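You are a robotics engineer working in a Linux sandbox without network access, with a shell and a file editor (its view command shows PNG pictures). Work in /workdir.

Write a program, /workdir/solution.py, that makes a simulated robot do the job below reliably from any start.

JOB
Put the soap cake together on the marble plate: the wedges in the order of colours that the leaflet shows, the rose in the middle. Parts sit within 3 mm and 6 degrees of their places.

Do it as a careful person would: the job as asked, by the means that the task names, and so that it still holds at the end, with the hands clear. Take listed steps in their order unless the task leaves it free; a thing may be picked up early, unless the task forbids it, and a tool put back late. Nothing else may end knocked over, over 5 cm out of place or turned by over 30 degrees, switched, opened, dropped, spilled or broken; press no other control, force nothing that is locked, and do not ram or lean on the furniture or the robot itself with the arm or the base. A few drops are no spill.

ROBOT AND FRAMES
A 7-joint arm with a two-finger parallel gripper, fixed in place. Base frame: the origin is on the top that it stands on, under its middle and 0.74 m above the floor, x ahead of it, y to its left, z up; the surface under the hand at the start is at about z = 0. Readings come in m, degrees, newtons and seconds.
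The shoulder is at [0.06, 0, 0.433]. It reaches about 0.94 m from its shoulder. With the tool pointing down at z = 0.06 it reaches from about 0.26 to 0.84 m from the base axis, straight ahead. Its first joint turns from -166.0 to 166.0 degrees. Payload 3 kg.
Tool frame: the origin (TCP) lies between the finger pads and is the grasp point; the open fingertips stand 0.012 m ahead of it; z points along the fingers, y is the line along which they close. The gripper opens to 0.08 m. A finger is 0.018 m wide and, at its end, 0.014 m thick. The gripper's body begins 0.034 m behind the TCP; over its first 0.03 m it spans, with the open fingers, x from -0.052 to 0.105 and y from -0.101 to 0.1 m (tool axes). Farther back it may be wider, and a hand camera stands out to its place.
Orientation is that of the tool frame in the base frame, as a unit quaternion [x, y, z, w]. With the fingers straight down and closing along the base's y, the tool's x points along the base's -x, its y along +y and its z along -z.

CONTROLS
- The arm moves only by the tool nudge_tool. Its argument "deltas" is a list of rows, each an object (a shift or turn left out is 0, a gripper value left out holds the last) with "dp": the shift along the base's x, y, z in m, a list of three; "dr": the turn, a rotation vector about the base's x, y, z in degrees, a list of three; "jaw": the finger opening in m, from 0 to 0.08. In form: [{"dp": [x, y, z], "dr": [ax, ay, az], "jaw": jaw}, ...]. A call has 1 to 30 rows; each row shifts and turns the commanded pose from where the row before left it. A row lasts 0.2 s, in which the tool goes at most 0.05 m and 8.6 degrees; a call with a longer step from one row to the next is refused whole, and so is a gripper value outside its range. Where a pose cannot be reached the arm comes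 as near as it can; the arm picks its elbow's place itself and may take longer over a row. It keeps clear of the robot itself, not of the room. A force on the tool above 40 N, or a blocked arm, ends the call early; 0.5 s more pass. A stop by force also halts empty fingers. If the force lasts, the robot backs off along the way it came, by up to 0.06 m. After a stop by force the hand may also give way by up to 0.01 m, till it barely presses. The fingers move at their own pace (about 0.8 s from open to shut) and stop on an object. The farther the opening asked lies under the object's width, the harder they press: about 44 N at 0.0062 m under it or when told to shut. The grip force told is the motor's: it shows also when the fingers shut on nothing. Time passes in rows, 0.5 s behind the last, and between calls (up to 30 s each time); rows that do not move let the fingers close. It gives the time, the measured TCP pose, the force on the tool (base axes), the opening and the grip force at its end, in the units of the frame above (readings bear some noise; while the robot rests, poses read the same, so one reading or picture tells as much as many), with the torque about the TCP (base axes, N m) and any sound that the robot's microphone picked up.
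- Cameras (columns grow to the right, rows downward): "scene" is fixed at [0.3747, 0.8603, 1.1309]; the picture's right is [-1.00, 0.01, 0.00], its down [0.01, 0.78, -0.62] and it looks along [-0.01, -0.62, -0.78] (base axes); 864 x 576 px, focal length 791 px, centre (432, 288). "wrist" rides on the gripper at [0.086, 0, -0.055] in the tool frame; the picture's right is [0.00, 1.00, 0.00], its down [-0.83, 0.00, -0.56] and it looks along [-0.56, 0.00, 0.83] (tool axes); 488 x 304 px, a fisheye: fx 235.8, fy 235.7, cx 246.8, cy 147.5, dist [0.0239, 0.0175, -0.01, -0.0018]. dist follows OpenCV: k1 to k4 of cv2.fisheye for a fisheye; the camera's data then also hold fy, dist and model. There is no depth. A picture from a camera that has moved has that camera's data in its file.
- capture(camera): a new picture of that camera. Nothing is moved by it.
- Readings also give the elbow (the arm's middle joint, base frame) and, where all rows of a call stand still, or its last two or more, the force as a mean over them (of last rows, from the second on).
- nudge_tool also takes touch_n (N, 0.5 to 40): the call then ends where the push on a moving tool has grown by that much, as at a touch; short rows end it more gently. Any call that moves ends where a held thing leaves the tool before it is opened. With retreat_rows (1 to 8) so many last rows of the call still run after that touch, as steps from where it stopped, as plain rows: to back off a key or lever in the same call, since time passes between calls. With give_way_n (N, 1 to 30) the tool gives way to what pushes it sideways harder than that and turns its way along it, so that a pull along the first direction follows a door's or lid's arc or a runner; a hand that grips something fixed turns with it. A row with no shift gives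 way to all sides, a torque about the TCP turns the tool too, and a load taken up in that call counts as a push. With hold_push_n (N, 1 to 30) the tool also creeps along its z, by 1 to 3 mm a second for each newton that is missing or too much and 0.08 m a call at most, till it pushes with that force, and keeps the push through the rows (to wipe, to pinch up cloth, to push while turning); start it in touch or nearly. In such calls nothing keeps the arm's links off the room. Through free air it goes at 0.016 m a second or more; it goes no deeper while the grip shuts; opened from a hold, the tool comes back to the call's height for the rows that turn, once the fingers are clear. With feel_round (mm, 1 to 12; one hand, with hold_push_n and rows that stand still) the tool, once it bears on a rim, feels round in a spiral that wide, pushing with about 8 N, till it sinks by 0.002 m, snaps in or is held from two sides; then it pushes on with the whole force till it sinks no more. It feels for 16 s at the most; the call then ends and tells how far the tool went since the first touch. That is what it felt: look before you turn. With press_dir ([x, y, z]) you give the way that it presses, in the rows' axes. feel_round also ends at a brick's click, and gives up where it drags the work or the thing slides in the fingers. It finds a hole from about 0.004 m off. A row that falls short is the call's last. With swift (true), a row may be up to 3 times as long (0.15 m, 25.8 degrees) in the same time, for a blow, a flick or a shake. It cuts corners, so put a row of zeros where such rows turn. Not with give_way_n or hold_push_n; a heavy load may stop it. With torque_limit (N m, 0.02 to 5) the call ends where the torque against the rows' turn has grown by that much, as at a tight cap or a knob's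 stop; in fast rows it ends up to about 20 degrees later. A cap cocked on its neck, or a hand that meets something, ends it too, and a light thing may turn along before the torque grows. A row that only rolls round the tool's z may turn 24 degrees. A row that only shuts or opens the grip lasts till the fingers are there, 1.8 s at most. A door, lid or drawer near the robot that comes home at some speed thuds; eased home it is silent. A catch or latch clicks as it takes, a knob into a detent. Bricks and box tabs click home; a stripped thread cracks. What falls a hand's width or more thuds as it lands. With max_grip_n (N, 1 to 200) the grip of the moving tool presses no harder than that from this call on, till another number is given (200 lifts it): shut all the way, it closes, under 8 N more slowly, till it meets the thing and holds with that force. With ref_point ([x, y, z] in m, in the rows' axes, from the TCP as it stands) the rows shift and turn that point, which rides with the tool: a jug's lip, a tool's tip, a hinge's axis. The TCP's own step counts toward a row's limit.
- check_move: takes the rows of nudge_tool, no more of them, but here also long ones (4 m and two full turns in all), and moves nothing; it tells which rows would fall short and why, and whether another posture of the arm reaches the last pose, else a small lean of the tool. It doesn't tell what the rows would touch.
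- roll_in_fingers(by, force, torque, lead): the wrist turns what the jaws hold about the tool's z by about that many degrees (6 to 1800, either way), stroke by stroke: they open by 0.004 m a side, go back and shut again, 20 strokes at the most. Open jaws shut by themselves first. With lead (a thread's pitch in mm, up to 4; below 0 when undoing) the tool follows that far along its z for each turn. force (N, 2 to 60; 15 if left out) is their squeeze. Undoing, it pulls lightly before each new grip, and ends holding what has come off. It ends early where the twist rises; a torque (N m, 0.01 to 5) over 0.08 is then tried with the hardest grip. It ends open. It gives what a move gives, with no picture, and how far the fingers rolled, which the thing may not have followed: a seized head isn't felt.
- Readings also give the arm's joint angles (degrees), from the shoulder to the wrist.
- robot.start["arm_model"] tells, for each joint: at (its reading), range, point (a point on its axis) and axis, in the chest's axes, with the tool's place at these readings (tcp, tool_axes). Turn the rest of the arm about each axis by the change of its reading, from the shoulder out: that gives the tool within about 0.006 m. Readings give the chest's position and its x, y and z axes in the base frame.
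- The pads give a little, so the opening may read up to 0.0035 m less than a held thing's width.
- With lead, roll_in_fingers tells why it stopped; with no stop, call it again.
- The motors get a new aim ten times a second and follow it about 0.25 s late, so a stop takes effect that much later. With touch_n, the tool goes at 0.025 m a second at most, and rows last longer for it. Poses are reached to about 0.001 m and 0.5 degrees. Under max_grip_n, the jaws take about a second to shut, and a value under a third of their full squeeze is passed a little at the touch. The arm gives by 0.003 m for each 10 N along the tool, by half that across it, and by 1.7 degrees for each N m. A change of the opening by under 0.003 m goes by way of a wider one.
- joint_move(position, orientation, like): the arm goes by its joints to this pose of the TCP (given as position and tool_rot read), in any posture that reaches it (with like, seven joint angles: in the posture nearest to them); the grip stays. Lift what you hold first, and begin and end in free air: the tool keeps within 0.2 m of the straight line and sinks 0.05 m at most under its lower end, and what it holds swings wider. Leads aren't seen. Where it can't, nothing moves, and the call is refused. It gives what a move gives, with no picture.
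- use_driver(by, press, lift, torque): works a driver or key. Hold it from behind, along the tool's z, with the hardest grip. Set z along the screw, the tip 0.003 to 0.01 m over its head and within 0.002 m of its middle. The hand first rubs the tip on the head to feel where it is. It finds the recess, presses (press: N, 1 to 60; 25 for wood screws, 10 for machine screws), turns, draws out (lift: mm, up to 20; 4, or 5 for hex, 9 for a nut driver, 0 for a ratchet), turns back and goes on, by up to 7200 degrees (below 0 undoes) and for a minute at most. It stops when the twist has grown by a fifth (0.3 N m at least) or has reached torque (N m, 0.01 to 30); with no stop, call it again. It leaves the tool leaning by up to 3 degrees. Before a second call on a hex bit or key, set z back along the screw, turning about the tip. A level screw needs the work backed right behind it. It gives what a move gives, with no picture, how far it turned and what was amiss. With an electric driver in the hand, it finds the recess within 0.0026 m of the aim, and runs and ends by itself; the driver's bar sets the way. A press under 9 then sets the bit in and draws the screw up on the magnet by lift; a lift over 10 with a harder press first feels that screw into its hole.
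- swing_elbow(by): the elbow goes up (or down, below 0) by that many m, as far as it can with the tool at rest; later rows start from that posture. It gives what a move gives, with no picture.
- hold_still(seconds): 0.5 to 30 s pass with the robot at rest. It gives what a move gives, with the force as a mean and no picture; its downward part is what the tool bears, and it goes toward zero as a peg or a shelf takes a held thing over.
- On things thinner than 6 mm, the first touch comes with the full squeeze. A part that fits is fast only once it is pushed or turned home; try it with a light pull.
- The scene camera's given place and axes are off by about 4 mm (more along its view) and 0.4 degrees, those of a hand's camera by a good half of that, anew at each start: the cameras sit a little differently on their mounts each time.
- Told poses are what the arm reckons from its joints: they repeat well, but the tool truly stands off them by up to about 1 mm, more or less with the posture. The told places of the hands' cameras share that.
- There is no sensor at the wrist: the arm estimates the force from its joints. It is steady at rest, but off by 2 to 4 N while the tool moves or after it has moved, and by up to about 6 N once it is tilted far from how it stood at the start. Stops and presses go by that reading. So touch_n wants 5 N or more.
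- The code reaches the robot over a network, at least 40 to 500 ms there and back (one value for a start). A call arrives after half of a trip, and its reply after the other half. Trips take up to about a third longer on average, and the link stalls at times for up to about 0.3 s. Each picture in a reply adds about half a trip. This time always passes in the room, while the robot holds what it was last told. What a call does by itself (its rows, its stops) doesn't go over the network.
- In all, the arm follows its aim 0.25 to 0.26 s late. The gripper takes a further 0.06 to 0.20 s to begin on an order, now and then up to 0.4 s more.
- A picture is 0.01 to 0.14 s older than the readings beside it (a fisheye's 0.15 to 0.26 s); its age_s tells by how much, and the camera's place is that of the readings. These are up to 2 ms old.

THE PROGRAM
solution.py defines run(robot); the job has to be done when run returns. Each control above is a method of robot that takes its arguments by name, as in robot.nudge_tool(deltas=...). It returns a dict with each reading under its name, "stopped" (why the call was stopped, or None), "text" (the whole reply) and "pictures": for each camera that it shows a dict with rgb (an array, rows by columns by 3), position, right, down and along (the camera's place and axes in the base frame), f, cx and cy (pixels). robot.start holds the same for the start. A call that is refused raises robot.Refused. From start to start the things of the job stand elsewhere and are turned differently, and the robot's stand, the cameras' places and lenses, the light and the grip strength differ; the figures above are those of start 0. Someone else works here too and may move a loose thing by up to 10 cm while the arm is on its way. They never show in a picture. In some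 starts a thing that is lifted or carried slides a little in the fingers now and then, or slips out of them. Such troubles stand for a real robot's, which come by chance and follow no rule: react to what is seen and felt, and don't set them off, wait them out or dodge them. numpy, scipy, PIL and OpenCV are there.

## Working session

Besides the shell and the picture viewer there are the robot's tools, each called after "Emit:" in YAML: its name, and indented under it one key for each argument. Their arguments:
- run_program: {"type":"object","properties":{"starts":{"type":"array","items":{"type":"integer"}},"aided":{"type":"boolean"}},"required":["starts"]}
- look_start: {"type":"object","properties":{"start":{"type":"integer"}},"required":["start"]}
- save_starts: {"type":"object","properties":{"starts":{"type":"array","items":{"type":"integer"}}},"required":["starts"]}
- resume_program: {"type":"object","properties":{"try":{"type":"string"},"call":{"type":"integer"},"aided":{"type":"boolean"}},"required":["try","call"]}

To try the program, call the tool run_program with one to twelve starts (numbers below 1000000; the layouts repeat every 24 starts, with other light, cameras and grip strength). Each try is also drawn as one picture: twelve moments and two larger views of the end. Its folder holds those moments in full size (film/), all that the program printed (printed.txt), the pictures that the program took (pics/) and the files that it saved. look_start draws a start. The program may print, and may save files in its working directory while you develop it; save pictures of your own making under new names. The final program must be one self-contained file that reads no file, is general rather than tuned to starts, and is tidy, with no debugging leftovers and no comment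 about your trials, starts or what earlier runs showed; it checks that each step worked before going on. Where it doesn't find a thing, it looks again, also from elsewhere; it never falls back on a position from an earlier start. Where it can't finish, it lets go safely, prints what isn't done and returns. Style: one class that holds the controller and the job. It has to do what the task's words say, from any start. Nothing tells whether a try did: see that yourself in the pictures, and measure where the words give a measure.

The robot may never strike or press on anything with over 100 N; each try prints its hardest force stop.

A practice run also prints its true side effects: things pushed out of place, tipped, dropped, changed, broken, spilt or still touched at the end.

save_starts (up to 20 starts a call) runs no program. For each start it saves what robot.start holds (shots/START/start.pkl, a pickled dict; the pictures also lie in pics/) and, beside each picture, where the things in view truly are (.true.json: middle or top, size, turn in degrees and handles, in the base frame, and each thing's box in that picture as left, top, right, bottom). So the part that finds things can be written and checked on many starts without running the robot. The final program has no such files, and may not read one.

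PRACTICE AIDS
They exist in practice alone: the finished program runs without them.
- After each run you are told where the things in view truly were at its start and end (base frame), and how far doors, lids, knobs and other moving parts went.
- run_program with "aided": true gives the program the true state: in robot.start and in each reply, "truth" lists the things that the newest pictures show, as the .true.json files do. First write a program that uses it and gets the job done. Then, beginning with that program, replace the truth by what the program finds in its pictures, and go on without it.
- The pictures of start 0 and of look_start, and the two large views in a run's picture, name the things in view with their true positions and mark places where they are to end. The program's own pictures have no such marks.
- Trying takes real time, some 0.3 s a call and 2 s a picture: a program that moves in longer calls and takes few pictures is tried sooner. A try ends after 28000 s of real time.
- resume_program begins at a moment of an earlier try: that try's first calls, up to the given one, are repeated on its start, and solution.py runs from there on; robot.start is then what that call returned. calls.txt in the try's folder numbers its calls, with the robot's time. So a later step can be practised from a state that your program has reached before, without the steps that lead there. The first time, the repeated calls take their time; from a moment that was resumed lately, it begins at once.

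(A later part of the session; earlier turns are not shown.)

```bash
cd /workdir && cat src/d_see.py
```

```text
    # ------------------------------------------------------------------ seeing

    def look(self, camera):
        """Takes a picture and prepares it: tints, and a depth map of the robot's own parts in it."""
        picture = self.robot.capture(camera=camera)["pictures"][camera]
        rgb = picture["rgb"].astype(np.float32)
        green = (rgb[..., 1] > 1.08 * rgb[..., 0] + 2) & (rgb[..., 1] > 1.08 * rgb[..., 2] + 2)
        if green.mean() > 0.05 or camera not in self.table_colour:
            self.table_colour[camera] = np.median(rgb[green] if green.any() else rgb.reshape(-1, 3), 0)
        view = Record(rgb=rgb, maps=tint_maps(rgb, self.table_colour[camera]), mount=self.mounts[camera],
                      told=self.tool if camera == "wrist" else told_pose(picture), distortion=picture.get("dist"),
                      focal=np.array([picture["f"], picture.get("fy", picture["f"])]),
                      centre=np.array([picture["cx"], picture["cy"]]), close=camera == "wrist", layers={})
        view.rays = pixel_rays(view)
        depths = np.zeros(rgb.shape[:2], np.float32)
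        depths[3:-3, 3:-3] = 9.0
        if view.distortion is not None:
            rows, columns = np.indices(depths.shape)
            depths[np.hypot(columns - view.centre[0], rows - view.centre[1]) > 1.07 * picture["f"]] = 0
        fingers = [carried(self.tool, box_points(box, 1)) for box in finger_boxes(self.gap)]
        view.depths = np.minimum(cover(view, depths, self.robot_pieces(camera)), depth_map(view, fingers))
        return view

    def robot_pieces(self, camera):
        """The robot as convex pieces that may hide something from a camera."""
        pieces = [carried(self.tool, box_points(box, 0.03)) for box in HAND_BOXES[:None if camera == "scene" else 1]]
        (x0, x1), (y0, y1), heights = MOUNT_BOX
        xs, ys = np.linspace(x0, x1, 7), np.linspace(y0, y1, 7)
        pieces += [np.stack(grid(xs[i:i + 2], ys[j:j + 2], heights), 1) for i in range(6) for j in range(6)]
        pieces += [np.vstack([at_height(circle(radius, 12, (x, y)), z) for z in (low, high)])
                   for x, y, radius, low, high in COLUMNS]
        if camera == "scene":
            centres, radii = self.arm_balls(self.joints[None])
            ball = unit(box_points(((-1, 1),) * 3, 1))
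            pieces += [centre + 1.1 * radius * ball for centre, radius in zip(centres[0], radii)]
        return pieces

    def things(self):
        return [thing for thing in [self.leaflet, self.plate] + self.parts if thing is not None]

    def depths_without(self, view, *unwanted):
        """The depth map of the robot and of the known things, but for some of them."""
        depths = view.depths
        for thing in self.things():
            if all(thing is not other for other in unwanted):
                key = thing.pose.tobytes()
                if key not in view.layers:
                    view.layers[key] = depth_map(view, [carried(thing.pose, s.corners) for s in self.shapes[thing.kind].solids])
                depths = np.minimum(depths, view.layers[key])
        return depths

    def depths_before(self, view, thing):
        """The depth map of what may hide a thing's colours. The plate's are all but the table's: no part hides them."""
        return self.depths_without(view, thing, *(self.parts if thing.kind == "plate" else ()))

    def likeness(self, view, depths, kind, poses):
        """How well the picture's colours bear out a thing at each pose (-1 to 1), and its share in sight."""
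        form = self.shapes[kind]
        points = carried(poses, form.points)
        rays = camera_pose(view)[:3, 3] - points
        away = np.linalg.norm(rays, axis=-1)
        weights = np.maximum((rays * (form.areas @ np.swapaxes(poses[:, :3, :3], 1, 2))).sum(-1), 0) / away ** 3
        pixels = project(view, points)
        own, white = look_up(view.maps[kind], pixels), look_up(view.maps["white"], pixels)
        if kind == "rose":
            white = look_up(view.maps["grey"], pixels)
        fits = np.where(form.paints == "cream", white + 0.5 * own, np.minimum(own + 0.5 * white, 1))
        seen = weights * (look_up(depths, pixels) > away)
        return (seen * (2 * fits - 1)).sum(1) / weights.sum(1).mean(), seen.sum(1) / weights.sum(1)

    def edges_seen(self, view, depths, thing, reach):
        """A thing's visible edges: points, how their pixels move with them, and the picture's offsets."""
        points, tangents, first, second, crease = self.shapes[thing.kind].edges
        turn = thing.pose[:3, :3]
        points = carried(thing.pose, points)
        rays = unit(camera_pose(view)[:3, 3] - points) @ turn
        facing = (rays * first).sum(1), (rays * second).sum(1)
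        shown = (facing[0] * facing[1] < 0) | (crease & (np.minimum(*facing) > 0.25))
        shown &= in_sight(view, depths, points) & (np.abs((rays * tangents).sum(1)) < 0.97)
        points, tangents = points[shown], tangents[shown] @ turn.T
        if not len(points):
            return points, points, np.zeros(0), np.zeros(0)
        pixels = project(view, points)
        moves = (project(view, points[:, None] + 1e-5 * np.eye(3)) - pixels[:, None]) / 1e-5
        normals = unit(np.einsum("nij,ni->nj", moves, tangents))[:, ::-1] * (1, -1)
        offsets, strength = edge_offsets(view.rgb, pixels, normals, reach)
        return points, np.einsum("nij,nj->ni", moves, normals), offsets, np.clip((strength - 3) / 6, 0, 1)

    def adjust(self, views, thing, leeway, mount_leeway=None, reaches=(4, 3, 2, 1.5, 1.5)):
        """Fits a thing's pose, and with mount_leeway the camera's too, to the edges in the views.

        The leeway of a held part is in the tool's axes. Returns the share of the edges in sight
        that the pictures bear out.
        """
        depths = [self.depths_without(view, thing) for view in views]
        if thing.kind not in ("plate", "leaflet"):
            crown = [carried(thing.pose, self.shapes[thing.kind].solids[1].corners)]
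            depths = [np.minimum(depth, depth_map(view, crown)) for view, depth in zip(views, depths)]
        axes = self.tool[:3, :3] if thing is self.held else np.eye(3)
        axes = block_diag(axes, axes, np.eye(6))
        stiffness = axes @ np.diag(np.concatenate([leeway, mount_leeway or FIXED]) ** -2.0) @ axes.T
        total, support = np.zeros(12), 0.0
        for reach in reaches:
            rows = []
            for view, depth in zip(views, depths):
                points, slopes, offsets, trust = self.edges_seen(view, depth, thing, reach)
                camera = camera_pose(view)
                rows.append(np.column_stack([slopes, np.cross(points - thing.pose[:3, 3], slopes),
                                             -slopes @ camera[:3, :3],
                                             -np.cross(points - camera[:3, 3], slopes) @ camera[:3, :3], offsets, trust]))
            rows = np.vstack(rows)
            if len(rows) < 15:
                return 0.0
            slopes, offsets, trust = rows[:, :12], rows[:, 12], rows[:, 13]
            step, misses = np.zeros(12), offsets
            for scale in (reach, reach / 2, reach / 3, reach / 4):
                weighted = slopes.T * trust / (1 + (misses / scale) ** 2) ** 2 / 0.25
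                step = np.linalg.solve(weighted @ slopes + stiffness, weighted @ offsets - stiffness @ total)
                misses = offsets - slopes @ step
            total += step
            moved = pose(turn=np.degrees(step[3:6])) @ thing.pose
            moved[:3, 3] = thing.pose[:3, 3] + step[:3]
            thing.pose = moved
            if mount_leeway:
                views[0].mount.pose = views[0].mount.pose @ pose(step[6:9], np.degrees(step[9:]))
            support = float(np.mean(trust * (np.abs(misses) < 0.8)))
        return support

    def best_fit(self, view, depths, thing, poses, leeway, tries=1, apart=0.02):
        """Gives the thing the best of the poses, fitted finely, and returns how good that is (1 at best).

        Several tries begin at poses that lie some way apart.
        """
        scores, _ = self.likeness(view, depths, thing.kind, poses)
        marks = carried(poses, at_height(circle(self.shapes[thing.kind].radius, 4), 0.025))
        found = []
        for _ in range(min(tries, len(poses))):
            best = np.argmax(scores)
            thing.pose = poses[best]
            support = self.adjust([view], thing, leeway)
            (colours,), (share,) = self.likeness(view, depths, thing.kind, thing.pose[None])
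            found.append(((colours / max(share, 0.45) + support) / 2, thing.pose))
            scores = np.where(np.linalg.norm(marks - marks[best], axis=-1).max(1) < apart, -9, scores)
        quality, thing.pose = max(found, key=lambda entry: entry[0])
        return quality

    def fit_at(self, view, thing, spot, may_lie=False):
        """Fits a thing near a spot, on the table or on the plate: upright, or else toppled if it may lie."""
        form = self.shapes[thing.kind]
        depths = self.depths_before(view, thing)
        shifts = np.arange(-3, 4) * 0.004
        eye = camera_pose(view)[:3, 3]
        raised = thing.kind != "plate" and self.over_plate(spot, 0.03)
        found = []
        for rest in form.rests:
            upright = tilt(rest) < 1
            turns = np.arange(0, 360, 15) if thing.kind in COLOURS or not upright else [heading(thing.pose)]
            for z in (0.0, 0.02, 0.04, 0.06) if raised else (0.0,):
                x, y = spot + (eye[:2] - spot) * z / (eye[2] - 0.03)
                poses = standing(*grid(x + shifts, y + shifts, turns), z) @ rest
                leeway = LOOSE if z else self.settled(thing.kind, poses[0])[1]
                quality = self.best_fit(view, depths, thing, poses, leeway, min(2, len(turns)))
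                found.append((quality - (0 if upright else 0.05), thing.pose))
            quality, thing.pose = max(found, key=lambda entry: entry[0])
            if quality > 0.72 or not may_lie:
                break
        return quality

    def over_plate(self, spot, margin=0.0):
        return self.plate is not None and np.linalg.norm(spot[:2] - self.plate.pose[:2, 3]) < 0.096 + margin

    def settled(self, kind, at):
        """The pose at rest on the table that a pose is close to, if any, and the leeway for a fit from there."""
        rests = self.shapes[kind].rests
        rest = rests[np.argmax(rests[:, 2, :3] @ at[2, :3])]
        up = at[:3, :3] @ rest[2, :3]
        if up[2] < 0.97 or abs(at[2, 3] - rest[2, 3]) > 0.01:
            return at, LOOSE
        lying = pose(turn=Rotation.align_vectors([(0, 0, 1)], [up])[0].as_rotvec(degrees=True)) @ at
        lying[:3, 3] = (*at[:2, 3], rest[2, 3])
        return lying, RESTING if kind in COLOURS or tilt(rest) > 1 else ROUND

    def likely_spots(self, view, kind, count):
        """Spots where the picture has an unexplained patch of a thing's colour and size, best first."""
        centre, span = (self.tool[:2, 3], WRIST_RANGE) if view.close else (self.shoulder[:2], 1.0)
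        cell = 0.004
        axis = np.arange(-span, span, cell)
        spots = np.stack(np.meshgrid(centre[0] + axis, centre[1] + axis, indexing="ij"), -1)
        height = {"plate": 0.01, "rose": 0.06}.get(kind, 0.028)
        points = np.dstack([spots, np.full(spots.shape[:2], height)])
        seen = in_sight(view, self.depths_without(view, *(self.parts if kind == "plate" else ())), points)
        patch = (look_up(view.maps[kind], project(view, points)) * seen).astype(np.float32)
        radius = self.shapes[kind].radius / cell
        score = cv2.GaussianBlur(patch, (0, 0), 0.55 * radius) - 0.7 * cv2.GaussianBlur(patch, (0, 0), 1.1 * radius)
        score[~self.in_range(view, points) | (np.linalg.norm(spots - self.shoulder[:2], axis=-1) > 1.0)] = 0
        score[self.on_table(spots) < (0.08 if kind == "plate" else 0.01)] = 0
        low, high = np.transpose(MOUNT_BOX[:2])
        score[((spots > low) & (spots < high)).all(-1)] = 0
        found = []
        while len(found) < count and score.max() > 0.1:
            found.append(spots[np.unravel_index(np.argmax(score), score.shape)])
            score[np.linalg.norm(spots - found[-1], axis=-1) < 1.3 * radius * cell] = 0
        return found

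    @staticmethod
    def in_range(view, points):
        return np.linalg.norm(points - camera_pose(view)[:3, 3], axis=-1) < (WRIST_RANGE if view.close else 9)

    def find_table(self, view):
        """Adds what the picture shows of the table top, which is known as the convex hull of its green."""
        axis = np.arange(-1.2, 1.2, 0.01)
        spots = np.stack(np.meshgrid(axis, axis), -1)
        points = np.dstack([spots, 0 * spots[..., 0]])
        green = (look_up(view.maps["table"], project(view, points)) > 0.7) & self.in_range(view, points)
        green &= in_sight(view, view.depths, points)
        green = cv2.morphologyEx(green.astype(np.uint8), cv2.MORPH_OPEN, np.ones((3, 3), np.uint8))
        count, labels, stats, _ = cv2.connectedComponentsWithStats(cv2.dilate(green, np.ones((25, 25), np.uint8)))
        seen = [] if self.table is None else [self.table]
        if count > 1:
            seen.append(spots[labels * green == 1 + np.argmax(stats[1:, cv2.CC_STAT_AREA])])
        if not seen:
            raise Trouble("the table is not in view")
        self.table = cv2.convexHull(np.vstack(seen).astype(np.float32))[:, 0].astype(float)

    def on_table(self, spots):
        """How far inside the table top the spots lie."""
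        inward = unit(np.roll(self.table, -1, 0) - self.table)[:, ::-1] * (-1, 1)
        return (spots @ inward.T - (self.table * inward).sum(1)).min(-1)

    def leaflet_likeness(self, view, poses):
        """How well the picture bears out the leaflet at each pose: its paper, its print, the table before it."""
        paper = [(u, v) for u in (-0.2, -0.1, 0.0, 0.1, 0.2) for v in (0.012, 0.145)]
        paper += [(u, 0.284) for u in (0.0, 0.1, 0.19)] + [(u, 0.013) for u in (-0.15, -0.05, 0.05)]
        printed = np.vstack([circle(0.024, 8, PLAN_VIEW), circle(0.018, 5, FINISHED_VIEW)])
        before = [(u, -0.018, 0) for u in np.linspace(-0.2, 0.2, 9)]
        ink = sum(view.maps[tint] for tint in COLOURS + ("rose",))
        score = 1.0
        for points, image in ((on_leaflet(paper), view.maps["grey"]), (on_leaflet(printed), ink - view.maps["black"]),
                              (np.array(before), view.maps["table"])):
            points = carried(poses, points)
            seen = in_sight(view, view.depths, points)
            values = look_up(cv2.GaussianBlur(image, (0, 0), 2), project(view, points))
            score = score * (values * seen).sum(1) / np.maximum(seen.sum(1), 0.7 * seen.shape[1])
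        return score

    def find_leaflet(self, view):
        """Finds the leaflet, unless it still stands where it stood."""
        known = self.leaflet
        if known is not None:
            stood = known.pose
            support = self.adjust([view], known, (0.001,) * 6, reaches=(3, 2))
            known.pose = stood
            if support > 0.4:
                return
        axis = np.arange(-1.1, 1.1, 0.02)
        spots = np.stack(grid(axis, axis), 1)
        spots = spots[self.on_table(spots) > 0]
        index, yaws = grid(np.arange(len(spots)), np.arange(0, 360, 7.5))
        poses = standing(*spots[index].T, yaws)
        poses = poses[((camera_pose(view)[:3, 3] - poses[:, :3, 3]) * poses[:, :3, 1]).sum(1) < 0.3]
        scores = self.leaflet_likeness(view, poses)
        nudges = standing(*grid(np.arange(-4, 5) * 0.005, np.arange(-3, 4) * 0.004, np.arange(-3, 4) * 1.5))
        leaflet = self.leaflet = Record(kind="leaflet", pose=None, measured=False, view=view)
        found = []
        for _ in range(12):
            rough = poses[np.argmax(scores)]
            scores[distance(poses, rough) < 0.04] = 0
            leaflet.pose = (rough @ nudges)[np.argmax(self.leaflet_likeness(view, rough @ nudges))]
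            support = self.adjust([view], leaflet, LEANING, reaches=WIDE_SEARCH)
            found.append((support * self.leaflet_likeness(view, leaflet.pose[None])[0], leaflet.pose))
        quality, leaflet.pose = max(found, key=lambda entry: entry[0])
        if quality < 0.28 or known is not None and known.measured and distance(known.pose, leaflet.pose) < 0.015:
            self.leaflet = known
        else:
            self.plate_measured = False

    def read_leaflet(self, view):
        """Reads the ring of colours (anticlockwise from above) and the order of the steps, if they are clear."""
        def shares(spots, tints):
            points = carried(self.leaflet.pose, on_leaflet(spots))
            seen = in_sight(view, self.depths_without(view, self.leaflet), points)
            return np.stack([(look_up(view.maps[t], project(view, points)) * seen).mean(-1) for t in tints], -1)

        shifts = np.stack(grid(np.arange(-8, 9) * 0.001, np.arange(-8, 9) * 0.001), 1)
        patch = np.vstack([circle(0.003, 6), circle(0.006, 10)])
        red = shares(PLAN_VIEW + shifts[:, None] + patch, ("rose",))[:, 0] ** 4
        centre = PLAN_VIEW + red @ shifts / (red.sum() + 1e-9)
        radii, angles = grid((0.017, 0.02, 0.023, 0.034), (-10, -4, 4, 10))
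        angles = np.radians(angles + np.arange(0, 360, 45)[:, None])
        sectors = shares(centre + radii[:, None] * np.stack([np.cos(angles), np.sin(angles)], -1), COLOURS)
        icons = shares(np.array(STEP_ICONS)[:, None] + np.vstack([patch, circle(0.008, 10)]), COLOURS)
        ring, steps = ([COLOURS[i] for i in found.argmax(1)] for found in (sectors, icons))
        if self.ring is None and sorted(ring) == sorted(2 * COLOURS) and sectors.max(1).min() > 0.25:
            self.ring = ring
        if self.steps is None and sorted(steps) == sorted(COLOURS) and icons.max(1).min() > 0.15:
            self.steps = steps

    def rib_turn(self, views):
        """By how much the plate's bright ribs are turned from where they should be; None if they do not show."""
        turns = np.arange(-22.5, 22.5, 0.25)
        radii, angles = grid(np.arange(0.032, 0.075, 0.002), np.arange(22.5, 360, 45))
        angles = np.radians(angles + turns[:, None])
        out, side = (np.stack([np.cos(angles + a), np.sin(angles + a), 0 * angles], -1) for a in (0, np.pi / 2))
        lines = [carried(self.plate.pose, radii[:, None] * out + shift * side + (0, 0, RIB_TOP - 0.0005))
                 for shift in (0, 0.003, -0.003)]
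        ridge, share = 0, 0
        for view in views:
            depths = self.depths_without(view, self.plate)
            seen = in_sight(view, depths, lines[1]) & in_sight(view, depths, lines[2])
            crest, left, right = (blend(np.log(view.rgb.mean(2) + 6), project(view, line)) for line in lines)
            ridge = ridge + (np.clip(crest - (left + right) / 2, -0.3, 0.3) * seen).mean(1) / len(views)
            share = share + seen.mean(1) / len(views)
        ridge = sum(np.roll(ridge, step) for step in (-2, -1, 0, 1, 2)) / 5
        best = np.argmax(ridge)
        return turns[best] if share[best] > 0.2 and ridge[best] - np.median(ridge) > 0.03 * share[best] else None

    # ------------------------------------------------------------------ keeping track of things

    def follow(self, view, thing):
        """Fits a known thing anew where it was. Returns False if the picture shows that it is gone."""
        was = thing.pose
        depths = self.depths_before(view, thing)
        (colours,), (share,) = self.likeness(view, depths, thing.kind, was[None])
        thing.in_view = False
        if share < 0.3 or not self.in_range(view, was[:3, 3]):
            return True
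        if thing is not self.plate and thing.seat is not None:
            return colours / share > -0.5 or not self.is_sharp(view, thing)
        start, leeway = self.settled(thing.kind, was)
        shifts = np.arange(-3, 4) * (0.002 if thing.measured else 0.004)
        x, y, turns = grid(shifts, shifts, (0,) if leeway is ROUND else (0, -6, 6, -12, 12))
        poses = standing(x + was[0, 3], y + was[1, 3], turns) @ shifted(start, was[:3, 3] * (-1, -1, 0))
        quality = self.best_fit(view, depths, thing, poses, leeway)
        if quality < 0.7:
            near = thing.pose
            if thing is self.plate:
                anew = self.best_fit(view, depths, thing, start[None], leeway)
            else:
                anew = self.fit_at(view, thing, self.middle(thing.kind, was)[:2], view.close or tilt(was) > 20)
            quality, thing.pose = max((quality, near), (anew, thing.pose), key=lambda entry: entry[0])
        thing.in_view = bool(quality > (0.55 if view.close else 0.45))
        sharp = self.is_sharp(view, thing)
        if thing.in_view and (sharp or not thing.measured or distance(was, thing.pose) > 0.012):
            thing.measured = sharp
        else:
            thing.pose = was
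        return thing.in_view or share < 0.6 and colours / share > -0.5

    def is_sharp(self, view, thing):
        """Whether a picture is taken from near enough to measure a thing in it."""
        return bool(view.close and distance(camera_pose(view), thing.pose) < 0.26)

    def middle(self, kind, at):
        return carried(at, self.shapes[kind].middle[None])[..., 0, :]

    def follow_plate(self, view):
        """Brings the plate up to date, and with it the parts that sit in it."""
        plate = self.plate
        was = np.eye(4) if plate is None else plate.pose
        if plate is None or not self.follow(view, plate):
            self.plate, found = None, []
            parts, self.parts = self.parts, [part for part in self.parts if part.seat is None]
            for spot in self.likely_spots(view, "plate", 3):
                guess = Record(kind="plate", pose=was, measured=False, in_view=True)
                found.append((self.fit_at(view, guess, spot), guess))
            quality, guess = max(found, key=lambda entry: entry[0], default=(0, None))
            self.plate, self.parts = guess if quality > 0.6 else plate, parts
        if self.plate is not None:
            turn = self.rib_turn([view]) if self.plate.in_view and self.is_sharp(view, self.plate) else None
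            if distance(was, self.plate.pose) > 0.004 or abs(turn or 0) > 5:
                self.plate_measured = False
            self.carry_seated()
            if self.plate.in_view and not view.close:
                self.overview = view

    def carry_seated(self):
        for part in self.parts:
            if part.seat is not None:
                part.pose = self.plate.pose @ self.seats[part.seat]

    def find_parts(self, view, kinds):
        """Adds parts that the picture shows and that are not known to be there, the clearest first."""
        guesses = []
        for kind in kinds:
            may_lie = kind in self.lost and kind in self.missing()
            for spot in self.likely_spots(view, kind, 4):
                guess = Record(kind=kind, pose=np.eye(4), seat=None, measured=False, in_view=True)
                guesses.append((self.fit_at(view, guess, spot, may_lie), guess))
        for quality, guess in sorted(guesses, key=lambda entry: -entry[0]):
            middle = self.middle(guess.kind, guess.pose)
            taken = [self.middle(part.kind, part.pose) for part in self.parts] + ([] if view.close else self.phantoms)
            if quality < (0.65 if view.close else 0.52) or any(np.linalg.norm(middle - t) < 0.035 for t in taken):
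                continue
            same = [part for part in self.parts if part.kind == guess.kind]
            if len(same) >= COUNTS[guess.kind]:
                stale = [part for part in same if not part.in_view and part.seat is None and part is not self.held]
                if not stale or quality < 0.72:
                    continue
                self.forget(min(stale, key=lambda part: distance(part.pose, guess.pose)))
            self.parts.append(guess)

    def forget(self, gone):
        self.parts = [part for part in self.parts if part is not gone]
        self.lost.add(gone.kind)

    def missing(self):
        return [kind for kind, count in COUNTS.items() if sum(part.kind == kind for part in self.parts) < count]

    def update(self, view):
        """Brings all that is known of the table and the things on it up to date with a picture."""
        self.find_table(view)
        if not view.close:
            self.find_leaflet(view)
        if self.leaflet is not None and (self.ring is None or self.steps is None):
            self.read_leaflet(view)
        self.follow_plate(view)
        eye = camera_pose(view)
        for part in sorted(self.parts, key=lambda part: distance(part.pose, eye)):
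            if part is not self.held and not self.follow(view, part):
                self.forget(part)
                if view.close and not part.measured:
                    self.phantoms.append(self.middle(part.kind, part.pose))
        self.find_parts(view, list(COUNTS) if view.close else self.missing())
        for part in self.parts:
            if part.in_view and part.seat is None and part is not self.held and self.is_sharp(view, part):
                self.check_seat(view, part, 0.05)

    def check_seat(self, view, part, trust):
        """Decides whether a part sits in the seat next to it: no other pose may fit better by more than trust."""
        if self.plate is None:
            return False
        places = self.plate.pose @ self.seats
        seat = int(np.argmin(distance(places[:8], part.pose))) if part.kind in COLOURS else 8
        place, was = places[seat], part.pose
        if distance(place, was) > 0.015:
            return False
        depths = self.depths_without(view, part)
        seated = self.best_fit(view, depths, part, place[None], SEATED)
        raised = shifted(place, (0, 0, 0.004)) @ pose(turn=[(9, 0, 0), (-9, 0, 0), (0, 9, 0), (0, -9, 0)])
        others = [(self.best_fit(view, depths, part, start[None], LOOSE), part.pose)
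                  for start in [was, shifted(place, (0, 0, 0.008)), *raised]]
        others = [(quality, at) for quality, at in others
                  if distance(at, place) > 0.003 or (angle_between(at, place) if seat < 8 else tilt(at)) > 6]
        quality, part.pose = max(others, key=lambda entry: entry[0], default=(-1, was))
        part.seat, part.verdict = None, (seated, quality)
        if seated > max(quality - trust, 0.45 - trust):
            part.seat, part.pose = seat, place
        return part.seat is not None

    def fit_held(self, view):
        """Finds how the held part sits in the fingers; it may have slid, swung or twisted between them."""
        part = self.held
        depths = self.depths_without(view, part)
        was = part.pose
        steps = np.arange(-6, 7) * 0.004
        x, z, swing = grid(steps, steps, np.arange(-40, 41, 8))
        slides = self.tool @ pose(np.stack([x, 0 * x, z], 1), np.outer(swing, (0, 1, 0))) @ part.in_hand
        twists = self.tool @ pose(turn=np.outer(np.arange(-24, 25, 6), part.in_hand[:3, 2])) @ part.in_hand
        found = [(self.best_fit(view, depths, part, was[None], FIXED) + 0.03, was)]
        for poses, leeway, tries, price in ((was[None], SLIDING, 1, 0), (twists, LOOSE, 5, 0.1),
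                                            (slides[np.abs(swing) < 10], SLIDING, 6, 0.03),
                                            (slides, SLIDING, 4, 0.06), (slides, LOOSE, 3, 0.14)):
            found.append((self.best_fit(view, depths, part, poses, leeway, tries, 0.002 + 0.003 * (len(poses) > 9)) - price, part.pose))
            if max(quality for quality, _ in found) > 0.78:
                break
        quality, part.pose = max(found, key=lambda entry: entry[0])
        part.in_view, part.fits = quality > 0.45, [q for q, _ in found]
        if not part.in_view:
            part.pose = was
        part.in_hand = np.linalg.inv(self.tool) @ part.pose

    def survey(self):
        """Looks over the table with the scene camera."""
        view = self.look("scene")
        self.update(view)
        self.inspected = False

    def inspect(self):
        """Looks closely, with the wrist camera, and returns the view."""
        view = self.look("wrist")
        if self.held is not None:
            self.fit_held(view)
        self.update(view)
        self.inspected = True
        return view
```

```bash
cd /workdir && cat src/e_plan.py src/f_move.py
```

```text
    # ------------------------------------------------------------------ planning

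    def feasible(self, tools, gaps, costs, obstacles):
        """Yields, cheapest first, a plan for each pose of the tool that can be approached from above."""
        gaps = np.broadcast_to(gaps, len(tools))
        hovers = shifted(tools, -approach(tools))
        left = self.reach_left(tools)
        costs = costs + np.minimum(distance(hovers, self.tool), 0.2) + angle_between(hovers, self.tool) / 600
        costs = costs + 30 * np.maximum(0.010 - left, 0) - 0.3 * self.hovering(hovers)
        for failure in self.failures:
            costs = costs + 0.6 * ((distance(tools, failure) < 0.025) & (angle_between(failure, tools) < 25))
        order = np.argsort(costs)
        order = order[left[order] > 0.0015]
        for batch in np.array_split(order, [8, *range(40, len(order), 120)]):
            for share in (0, 0.12, 0.25, 0.45, 0.7, 1):
                if len(batch):
                    poses = shifted(tools[batch], -share * approach(tools[batch]))
                    batch = batch[self.hand_room(poses, gaps[batch], obstacles) > 0]
            for few in (batch[i:i + 8] for i in range(0, len(batch), 8)):
                postures, strains = self.postures(tools[few], hovers[few], obstacles)
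                for i in np.argsort(costs[few] + strains / 500)[:np.isfinite(strains).sum()]:
                    index = few[i]
                    yield Record(index=index, tool=tools[index], hover=hovers[index], gap=gaps[index], joints=postures[i])

    def hovering(self, hovers):
        return (distance(hovers, self.tool) < 0.02) & (angle_between(hovers, self.tool) < 10)

    def postures(self, tools, hovers, obstacles):
        """For each pose, the best posture to hover in and come down from, and its strain (infinite if there is none)."""
        seeds = np.array([(*posture, roll) for posture in POSTURES for roll in (-160, -45, 70)] + [self.joints], float)
        count = len(seeds)
        seeds = np.tile(seeds, (len(tools), 1, 1))
        seeds[:, :-1, 0] += self.azimuth(tools)[:, None]
        low, good = self.solve(np.repeat(tools, count, 0), seeds.reshape(-1, 7))
        high, also = self.solve(np.repeat(hovers, count, 0), low)
        good &= also & (np.abs(high - low).max(1) < 50)
        if good.any():
            good[good] = np.minimum(self.arm_room(low[good], obstacles), self.arm_room(high[good], obstacles)) > 0
        slack = np.minimum(np.minimum(low, high) - self.limits[:, 0], self.limits[:, 1] - np.maximum(low, high))
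        costs = np.abs(high[:, [2, 4]]).sum(1) + 5 * np.maximum(20 - slack, 0).sum(1) + 0.3 * np.abs(high - self.joints).max(1)
        costs = np.where(good, costs, np.inf).reshape(-1, count)
        return high.reshape(-1, count, 7)[np.arange(len(tools)), costs.argmin(1)], costs.min(1)

    def seat_plans(self, part, in_hand, gap, seats):
        """Plans to set a part that is held in this way into one of the seats."""
        turns = (0,) if part.kind in COLOURS else range(0, 360, 20)
        seats, turns = grid(seats, turns)
        places = self.seats[seats] @ standing(0, 0, turns)
        tools = self.plate.pose @ places @ np.linalg.inv(in_hand)
        if tilt(tools[0]) > 165:
            for plan in self.feasible(tools, gap, np.zeros(len(tools)), self.obstacles(part, self.plate)):
                plan.seat, plan.place = seats[plan.index], places[plan.index]
                yield plan

    def aside_plans(self, part, in_hand, gap):
        """Plans to set a part that is held in this way down on a free spot, as upright as it can be."""
        obstacles = self.obstacles(part)
        spots = np.stack(grid(np.arange(-0.8, 0.8, 0.03), np.arange(-0.8, 0.8, 0.03)), 1)
        spots = spots[(np.abs(np.linalg.norm(spots - self.shoulder[:2], axis=1) - 0.5) < 0.2) & (self.on_table(spots) > 0.07)]
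        free = cdist(spots, obstacles.points[:, :2]).min(1)
        leaflet = cdist(spots, carried(self.leaflet.pose, self.shapes["leaflet"].cloud)[:, :2]).min(1)
        costs = (8 * np.maximum(0.10 - free, 0) + 3 * np.maximum(0.2 - leaflet, 0) + 2 * np.abs(np.linalg.norm(spots - self.shoulder[:2], axis=1) - 0.5)
                 + 0.3 * np.linalg.norm(spots - part.pose[:2, 3], axis=1))
        best = np.argsort(costs)[:25]
        best = best[free[best] > 0.055]
        rests, prices = self.resting_ways(part, in_hand, gap)
        spot, turns, rest = grid(best, np.arange(0, 360, 30), np.arange(len(rests)))
        if len(spot):
            tools = standing(*spots[spot].T, turns) @ rests[rest] @ np.linalg.inv(in_hand)
            outward = (tools[:, :2, 2] * unit(spots[spot] - self.shoulder[:2])).sum(1)
            for plan in self.feasible(tools, gap, costs[spot] + prices[rest] - 0.5 * outward, obstacles):
                plan.seat = None
                yield plan

    def resting_ways(self, part, in_hand, gap):
        """The poses, with their costs, in which a held part can be left without the hand meeting the table."""
        form = self.shapes[part.kind]
        hand = np.vstack([box_points(box, 1) for box in list(HAND_BOXES) + finger_boxes(gap)])
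        rests, costs = [], []
        for rest in form.rests:
            if tilt(rest) < 1 or tilt(rest) < tilt(part.pose) - 40:
                leans = unit(np.cross((rest @ np.linalg.inv(in_hand))[:3, 2], (0, 0, -1)))
                for lean in (0, 6, 12) if part.kind in COLOURS else (0, 6):
                    leaning = pose(turn=lean * leans) @ rest
                    leaning[2, 3] -= carried(leaning, form.corners)[:, 2].min()
                    if carried(leaning @ np.linalg.inv(in_hand), hand)[:, 2].min() > 0.004:
                        rests.append(leaning)
                        costs.append(lean / 10 + tilt(rest) / 20)
                        break
        return np.array(rests), np.array(costs)

    def grasp_plan(self, parts, seats=None):
        """The best plan to take one of the parts so that it can go into one of the seats, or else aside."""
        for part in sorted(parts, key=lambda part: distance(part.pose, self.tool)):
            grips, gaps, costs, fitting = self.shapes[part.kind].grips
            tools = part.pose @ grips
            usable = (tilt(tools) > 160) & fitting if seats else (tilt(tools) > 128) & (np.abs(tools[:, 2, 1]) < 0.3)
            if not usable.any():
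                continue
            grips, gaps, tools = grips[usable], gaps[usable], tools[usable]
            costs = costs[usable] + (180 - tilt(tools)) / 100 + 2 * np.abs(tools[:, 2, 1])
            if tilt(part.pose) > 30:
                costs = costs + (180 - tilt(grips)) / 30
            for plan in itertools.islice(self.feasible(tools, gaps, costs, self.obstacles(part)), 150):
                in_hand = np.linalg.inv(grips[plan.index])
                onward = self.seat_plans(part, in_hand, plan.gap, seats) if seats else self.aside_plans(part, in_hand, plan.gap)
                if next(onward, None) is not None and self.has_route(plan):
                    plan.part, plan.for_seat = part, bool(seats)
                    return plan
        return None

    def has_route(self, plan):
        return self.hovering(plan.hover) or self.route(plan.joints) is not None

    def route(self, goal):
        """Postures that lead from the present one to the goal, straight by the joints and clear of everything."""
        ends = np.array([self.joints, goal])
        tools = self.forward(ends)[0]
        obstacles = self.obstacles()
        load = None
        if self.held is not None:
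            corners = carried(self.held.in_hand, self.shapes[self.held.kind].corners)
            load = np.column_stack([corners.min(0), corners.max(0)])

        def room(joints):
            hand = self.hand_room(self.forward(joints)[0], self.gap, obstacles, CLUTTER_HEIGHT, load)
            return np.minimum(hand, self.arm_room(joints, obstacles))

        needed = np.minimum(room(ends) - 0.003, 0.012)

        def clear(first, last):
            path = np.linspace(first, last, int(np.abs(last - first).max() / 2.5) + 2)
            away = cdist(self.forward(path)[0][:, :3, 3], tools[:, :3, 3])
            return (room(path) > np.minimum((needed + 0.05 * away).min(1), 0.012)).all()

        if clear(*ends):
            return ends
        rises = np.linspace(0.05, 0.35, 30)[:, None] * ((0, 0, 1) + self.random.normal(0, 0.6, (30, 3)) * (1, 1, 0.2))
        rises[::5, :2] = 0
        leaving, coming = [ends[0]], [ends[1]]
        for rise in rises:
            up, down = self.solve(shifted(tools, rise), ends)[0]
            ways = []
            if up[3] < max(ends[0, 3] + 1, 160) and clear(ends[0], up):
                ways += [(up, stop) for stop in coming]
                leaving.append(up)
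            if down[3] < max(ends[1, 3] + 1, 160) and clear(down, ends[1]):
                ways += [(stop, down) for stop in leaving]
                coming.append(down)
            for way in ways[-6:]:
                if clear(*way):
                    return np.array([ends[0], *way, ends[1]])
        return None

    # ------------------------------------------------------------------ moving

    def call(self, control, **arguments):
        """Calls a control that moves the robot, and notices if the held part is lost on the way."""
        self.inspected = False
        reply = self.note(control(**arguments))
        if self.held is not None and (self.gap < 0.012 or "left the tool" in (reply["stopped"] or "")):
            self.forget(self.held)
            self.held = None
            raise Trouble("the part slipped out of the fingers")
        return reply

    def rows_to(self, target, step):
        shift, turn = target[:3, 3] - self.tool[:3, 3], turn_between(self.tool, target)
        count = int(max(np.linalg.norm(shift) / step, np.linalg.norm(turn) / 6)) + 1
        return [{"dp": (shift / count).tolist(), "dr": (turn / count).tolist()}] * count

    def move(self, target, touch=None, step=0.02):
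        """Moves the tool straight to a pose and lets it settle. Returns False if something stopped it."""
        rows = self.rows_to(target, step) + [{"dp": [0, 0, 0]}] * 3
        guard = {"touch_n": touch} if touch else {}
        return not any(self.call(self.robot.nudge_tool, deltas=rows[i:i + 30], **guard)["stopped"]
                       for i in range(0, len(rows), 30))

    def set_jaws(self, gap):
        self.call(self.robot.nudge_tool, deltas=[{"jaw": float(np.clip(gap, 0, 0.08))}], max_grip_n=GRIP_FORCE)

    def travel(self, goal):
        """Takes the arm to a posture, above the clutter."""
        stops = self.route(goal)
        if stops is None:
            raise Trouble("there is no free way for the arm")
        for first, last in zip(stops, stops[1:]):
            count = int(np.ceil((np.abs(last - first) / (45, 35, 45, 45, 60, 60, 120)).max() - 0.01))
            for joints in np.linspace(first, last, count + 1)[1:]:
                self.take_posture(joints)
        self.move(self.tool)

    def take_posture(self, joints, splits=2):
        """Goes to a posture by the joints; a step that the robot refuses is split into smaller ones."""
        tool = self.forward(joints[None])[0][0]
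        try:
            reply = self.call(self.robot.joint_move, position=tool[:3, 3].tolist(), like=joints.tolist(),
                              orientation=Rotation.from_matrix(tool[:3, :3]).as_quat().tolist())
        except self.robot.Refused:
            if not splits:
                raise Trouble("the robot found no way to a posture") from None
            for between in np.linspace(self.joints, joints, 4)[1:]:
                self.take_posture(between, splits - 1)
            return
        if reply["stopped"] or np.abs(self.joints - joints).max() > 20:
            raise Trouble("the arm did not go the planned way")

    def view_from(self, spot, height, turns=(0, 45, -45, 90, -90, 135, -135, 180)):
        """Takes the hand over a spot, pointing down, at the first of the turns that it can have there."""
        at = pose((*spot[:2], height))
        hovers = at @ standing(0, 0, self.azimuth(at) + np.array(turns, float)) @ pose(turn=(180, 0, 0))
        obstacles = self.obstacles()
        free = self.hand_room(hovers, self.gap, obstacles) > 0.015
        for joints, strain, clear in zip(*self.postures(hovers, hovers, obstacles), free):
            if np.isfinite(strain) and clear and self.route(joints) is not None:
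                self.travel(joints)
                return True
        return False

    def rise(self):
        """Draws the hand back above the clutter, if it is lower."""
        way = approach(self.tool)
        share = (HOVER_HEIGHT + 0.035 - self.tool[2, 3]) / HOVER_HEIGHT
        if share > 0.1:
            self.move(shifted(self.tool, -share * way))
```

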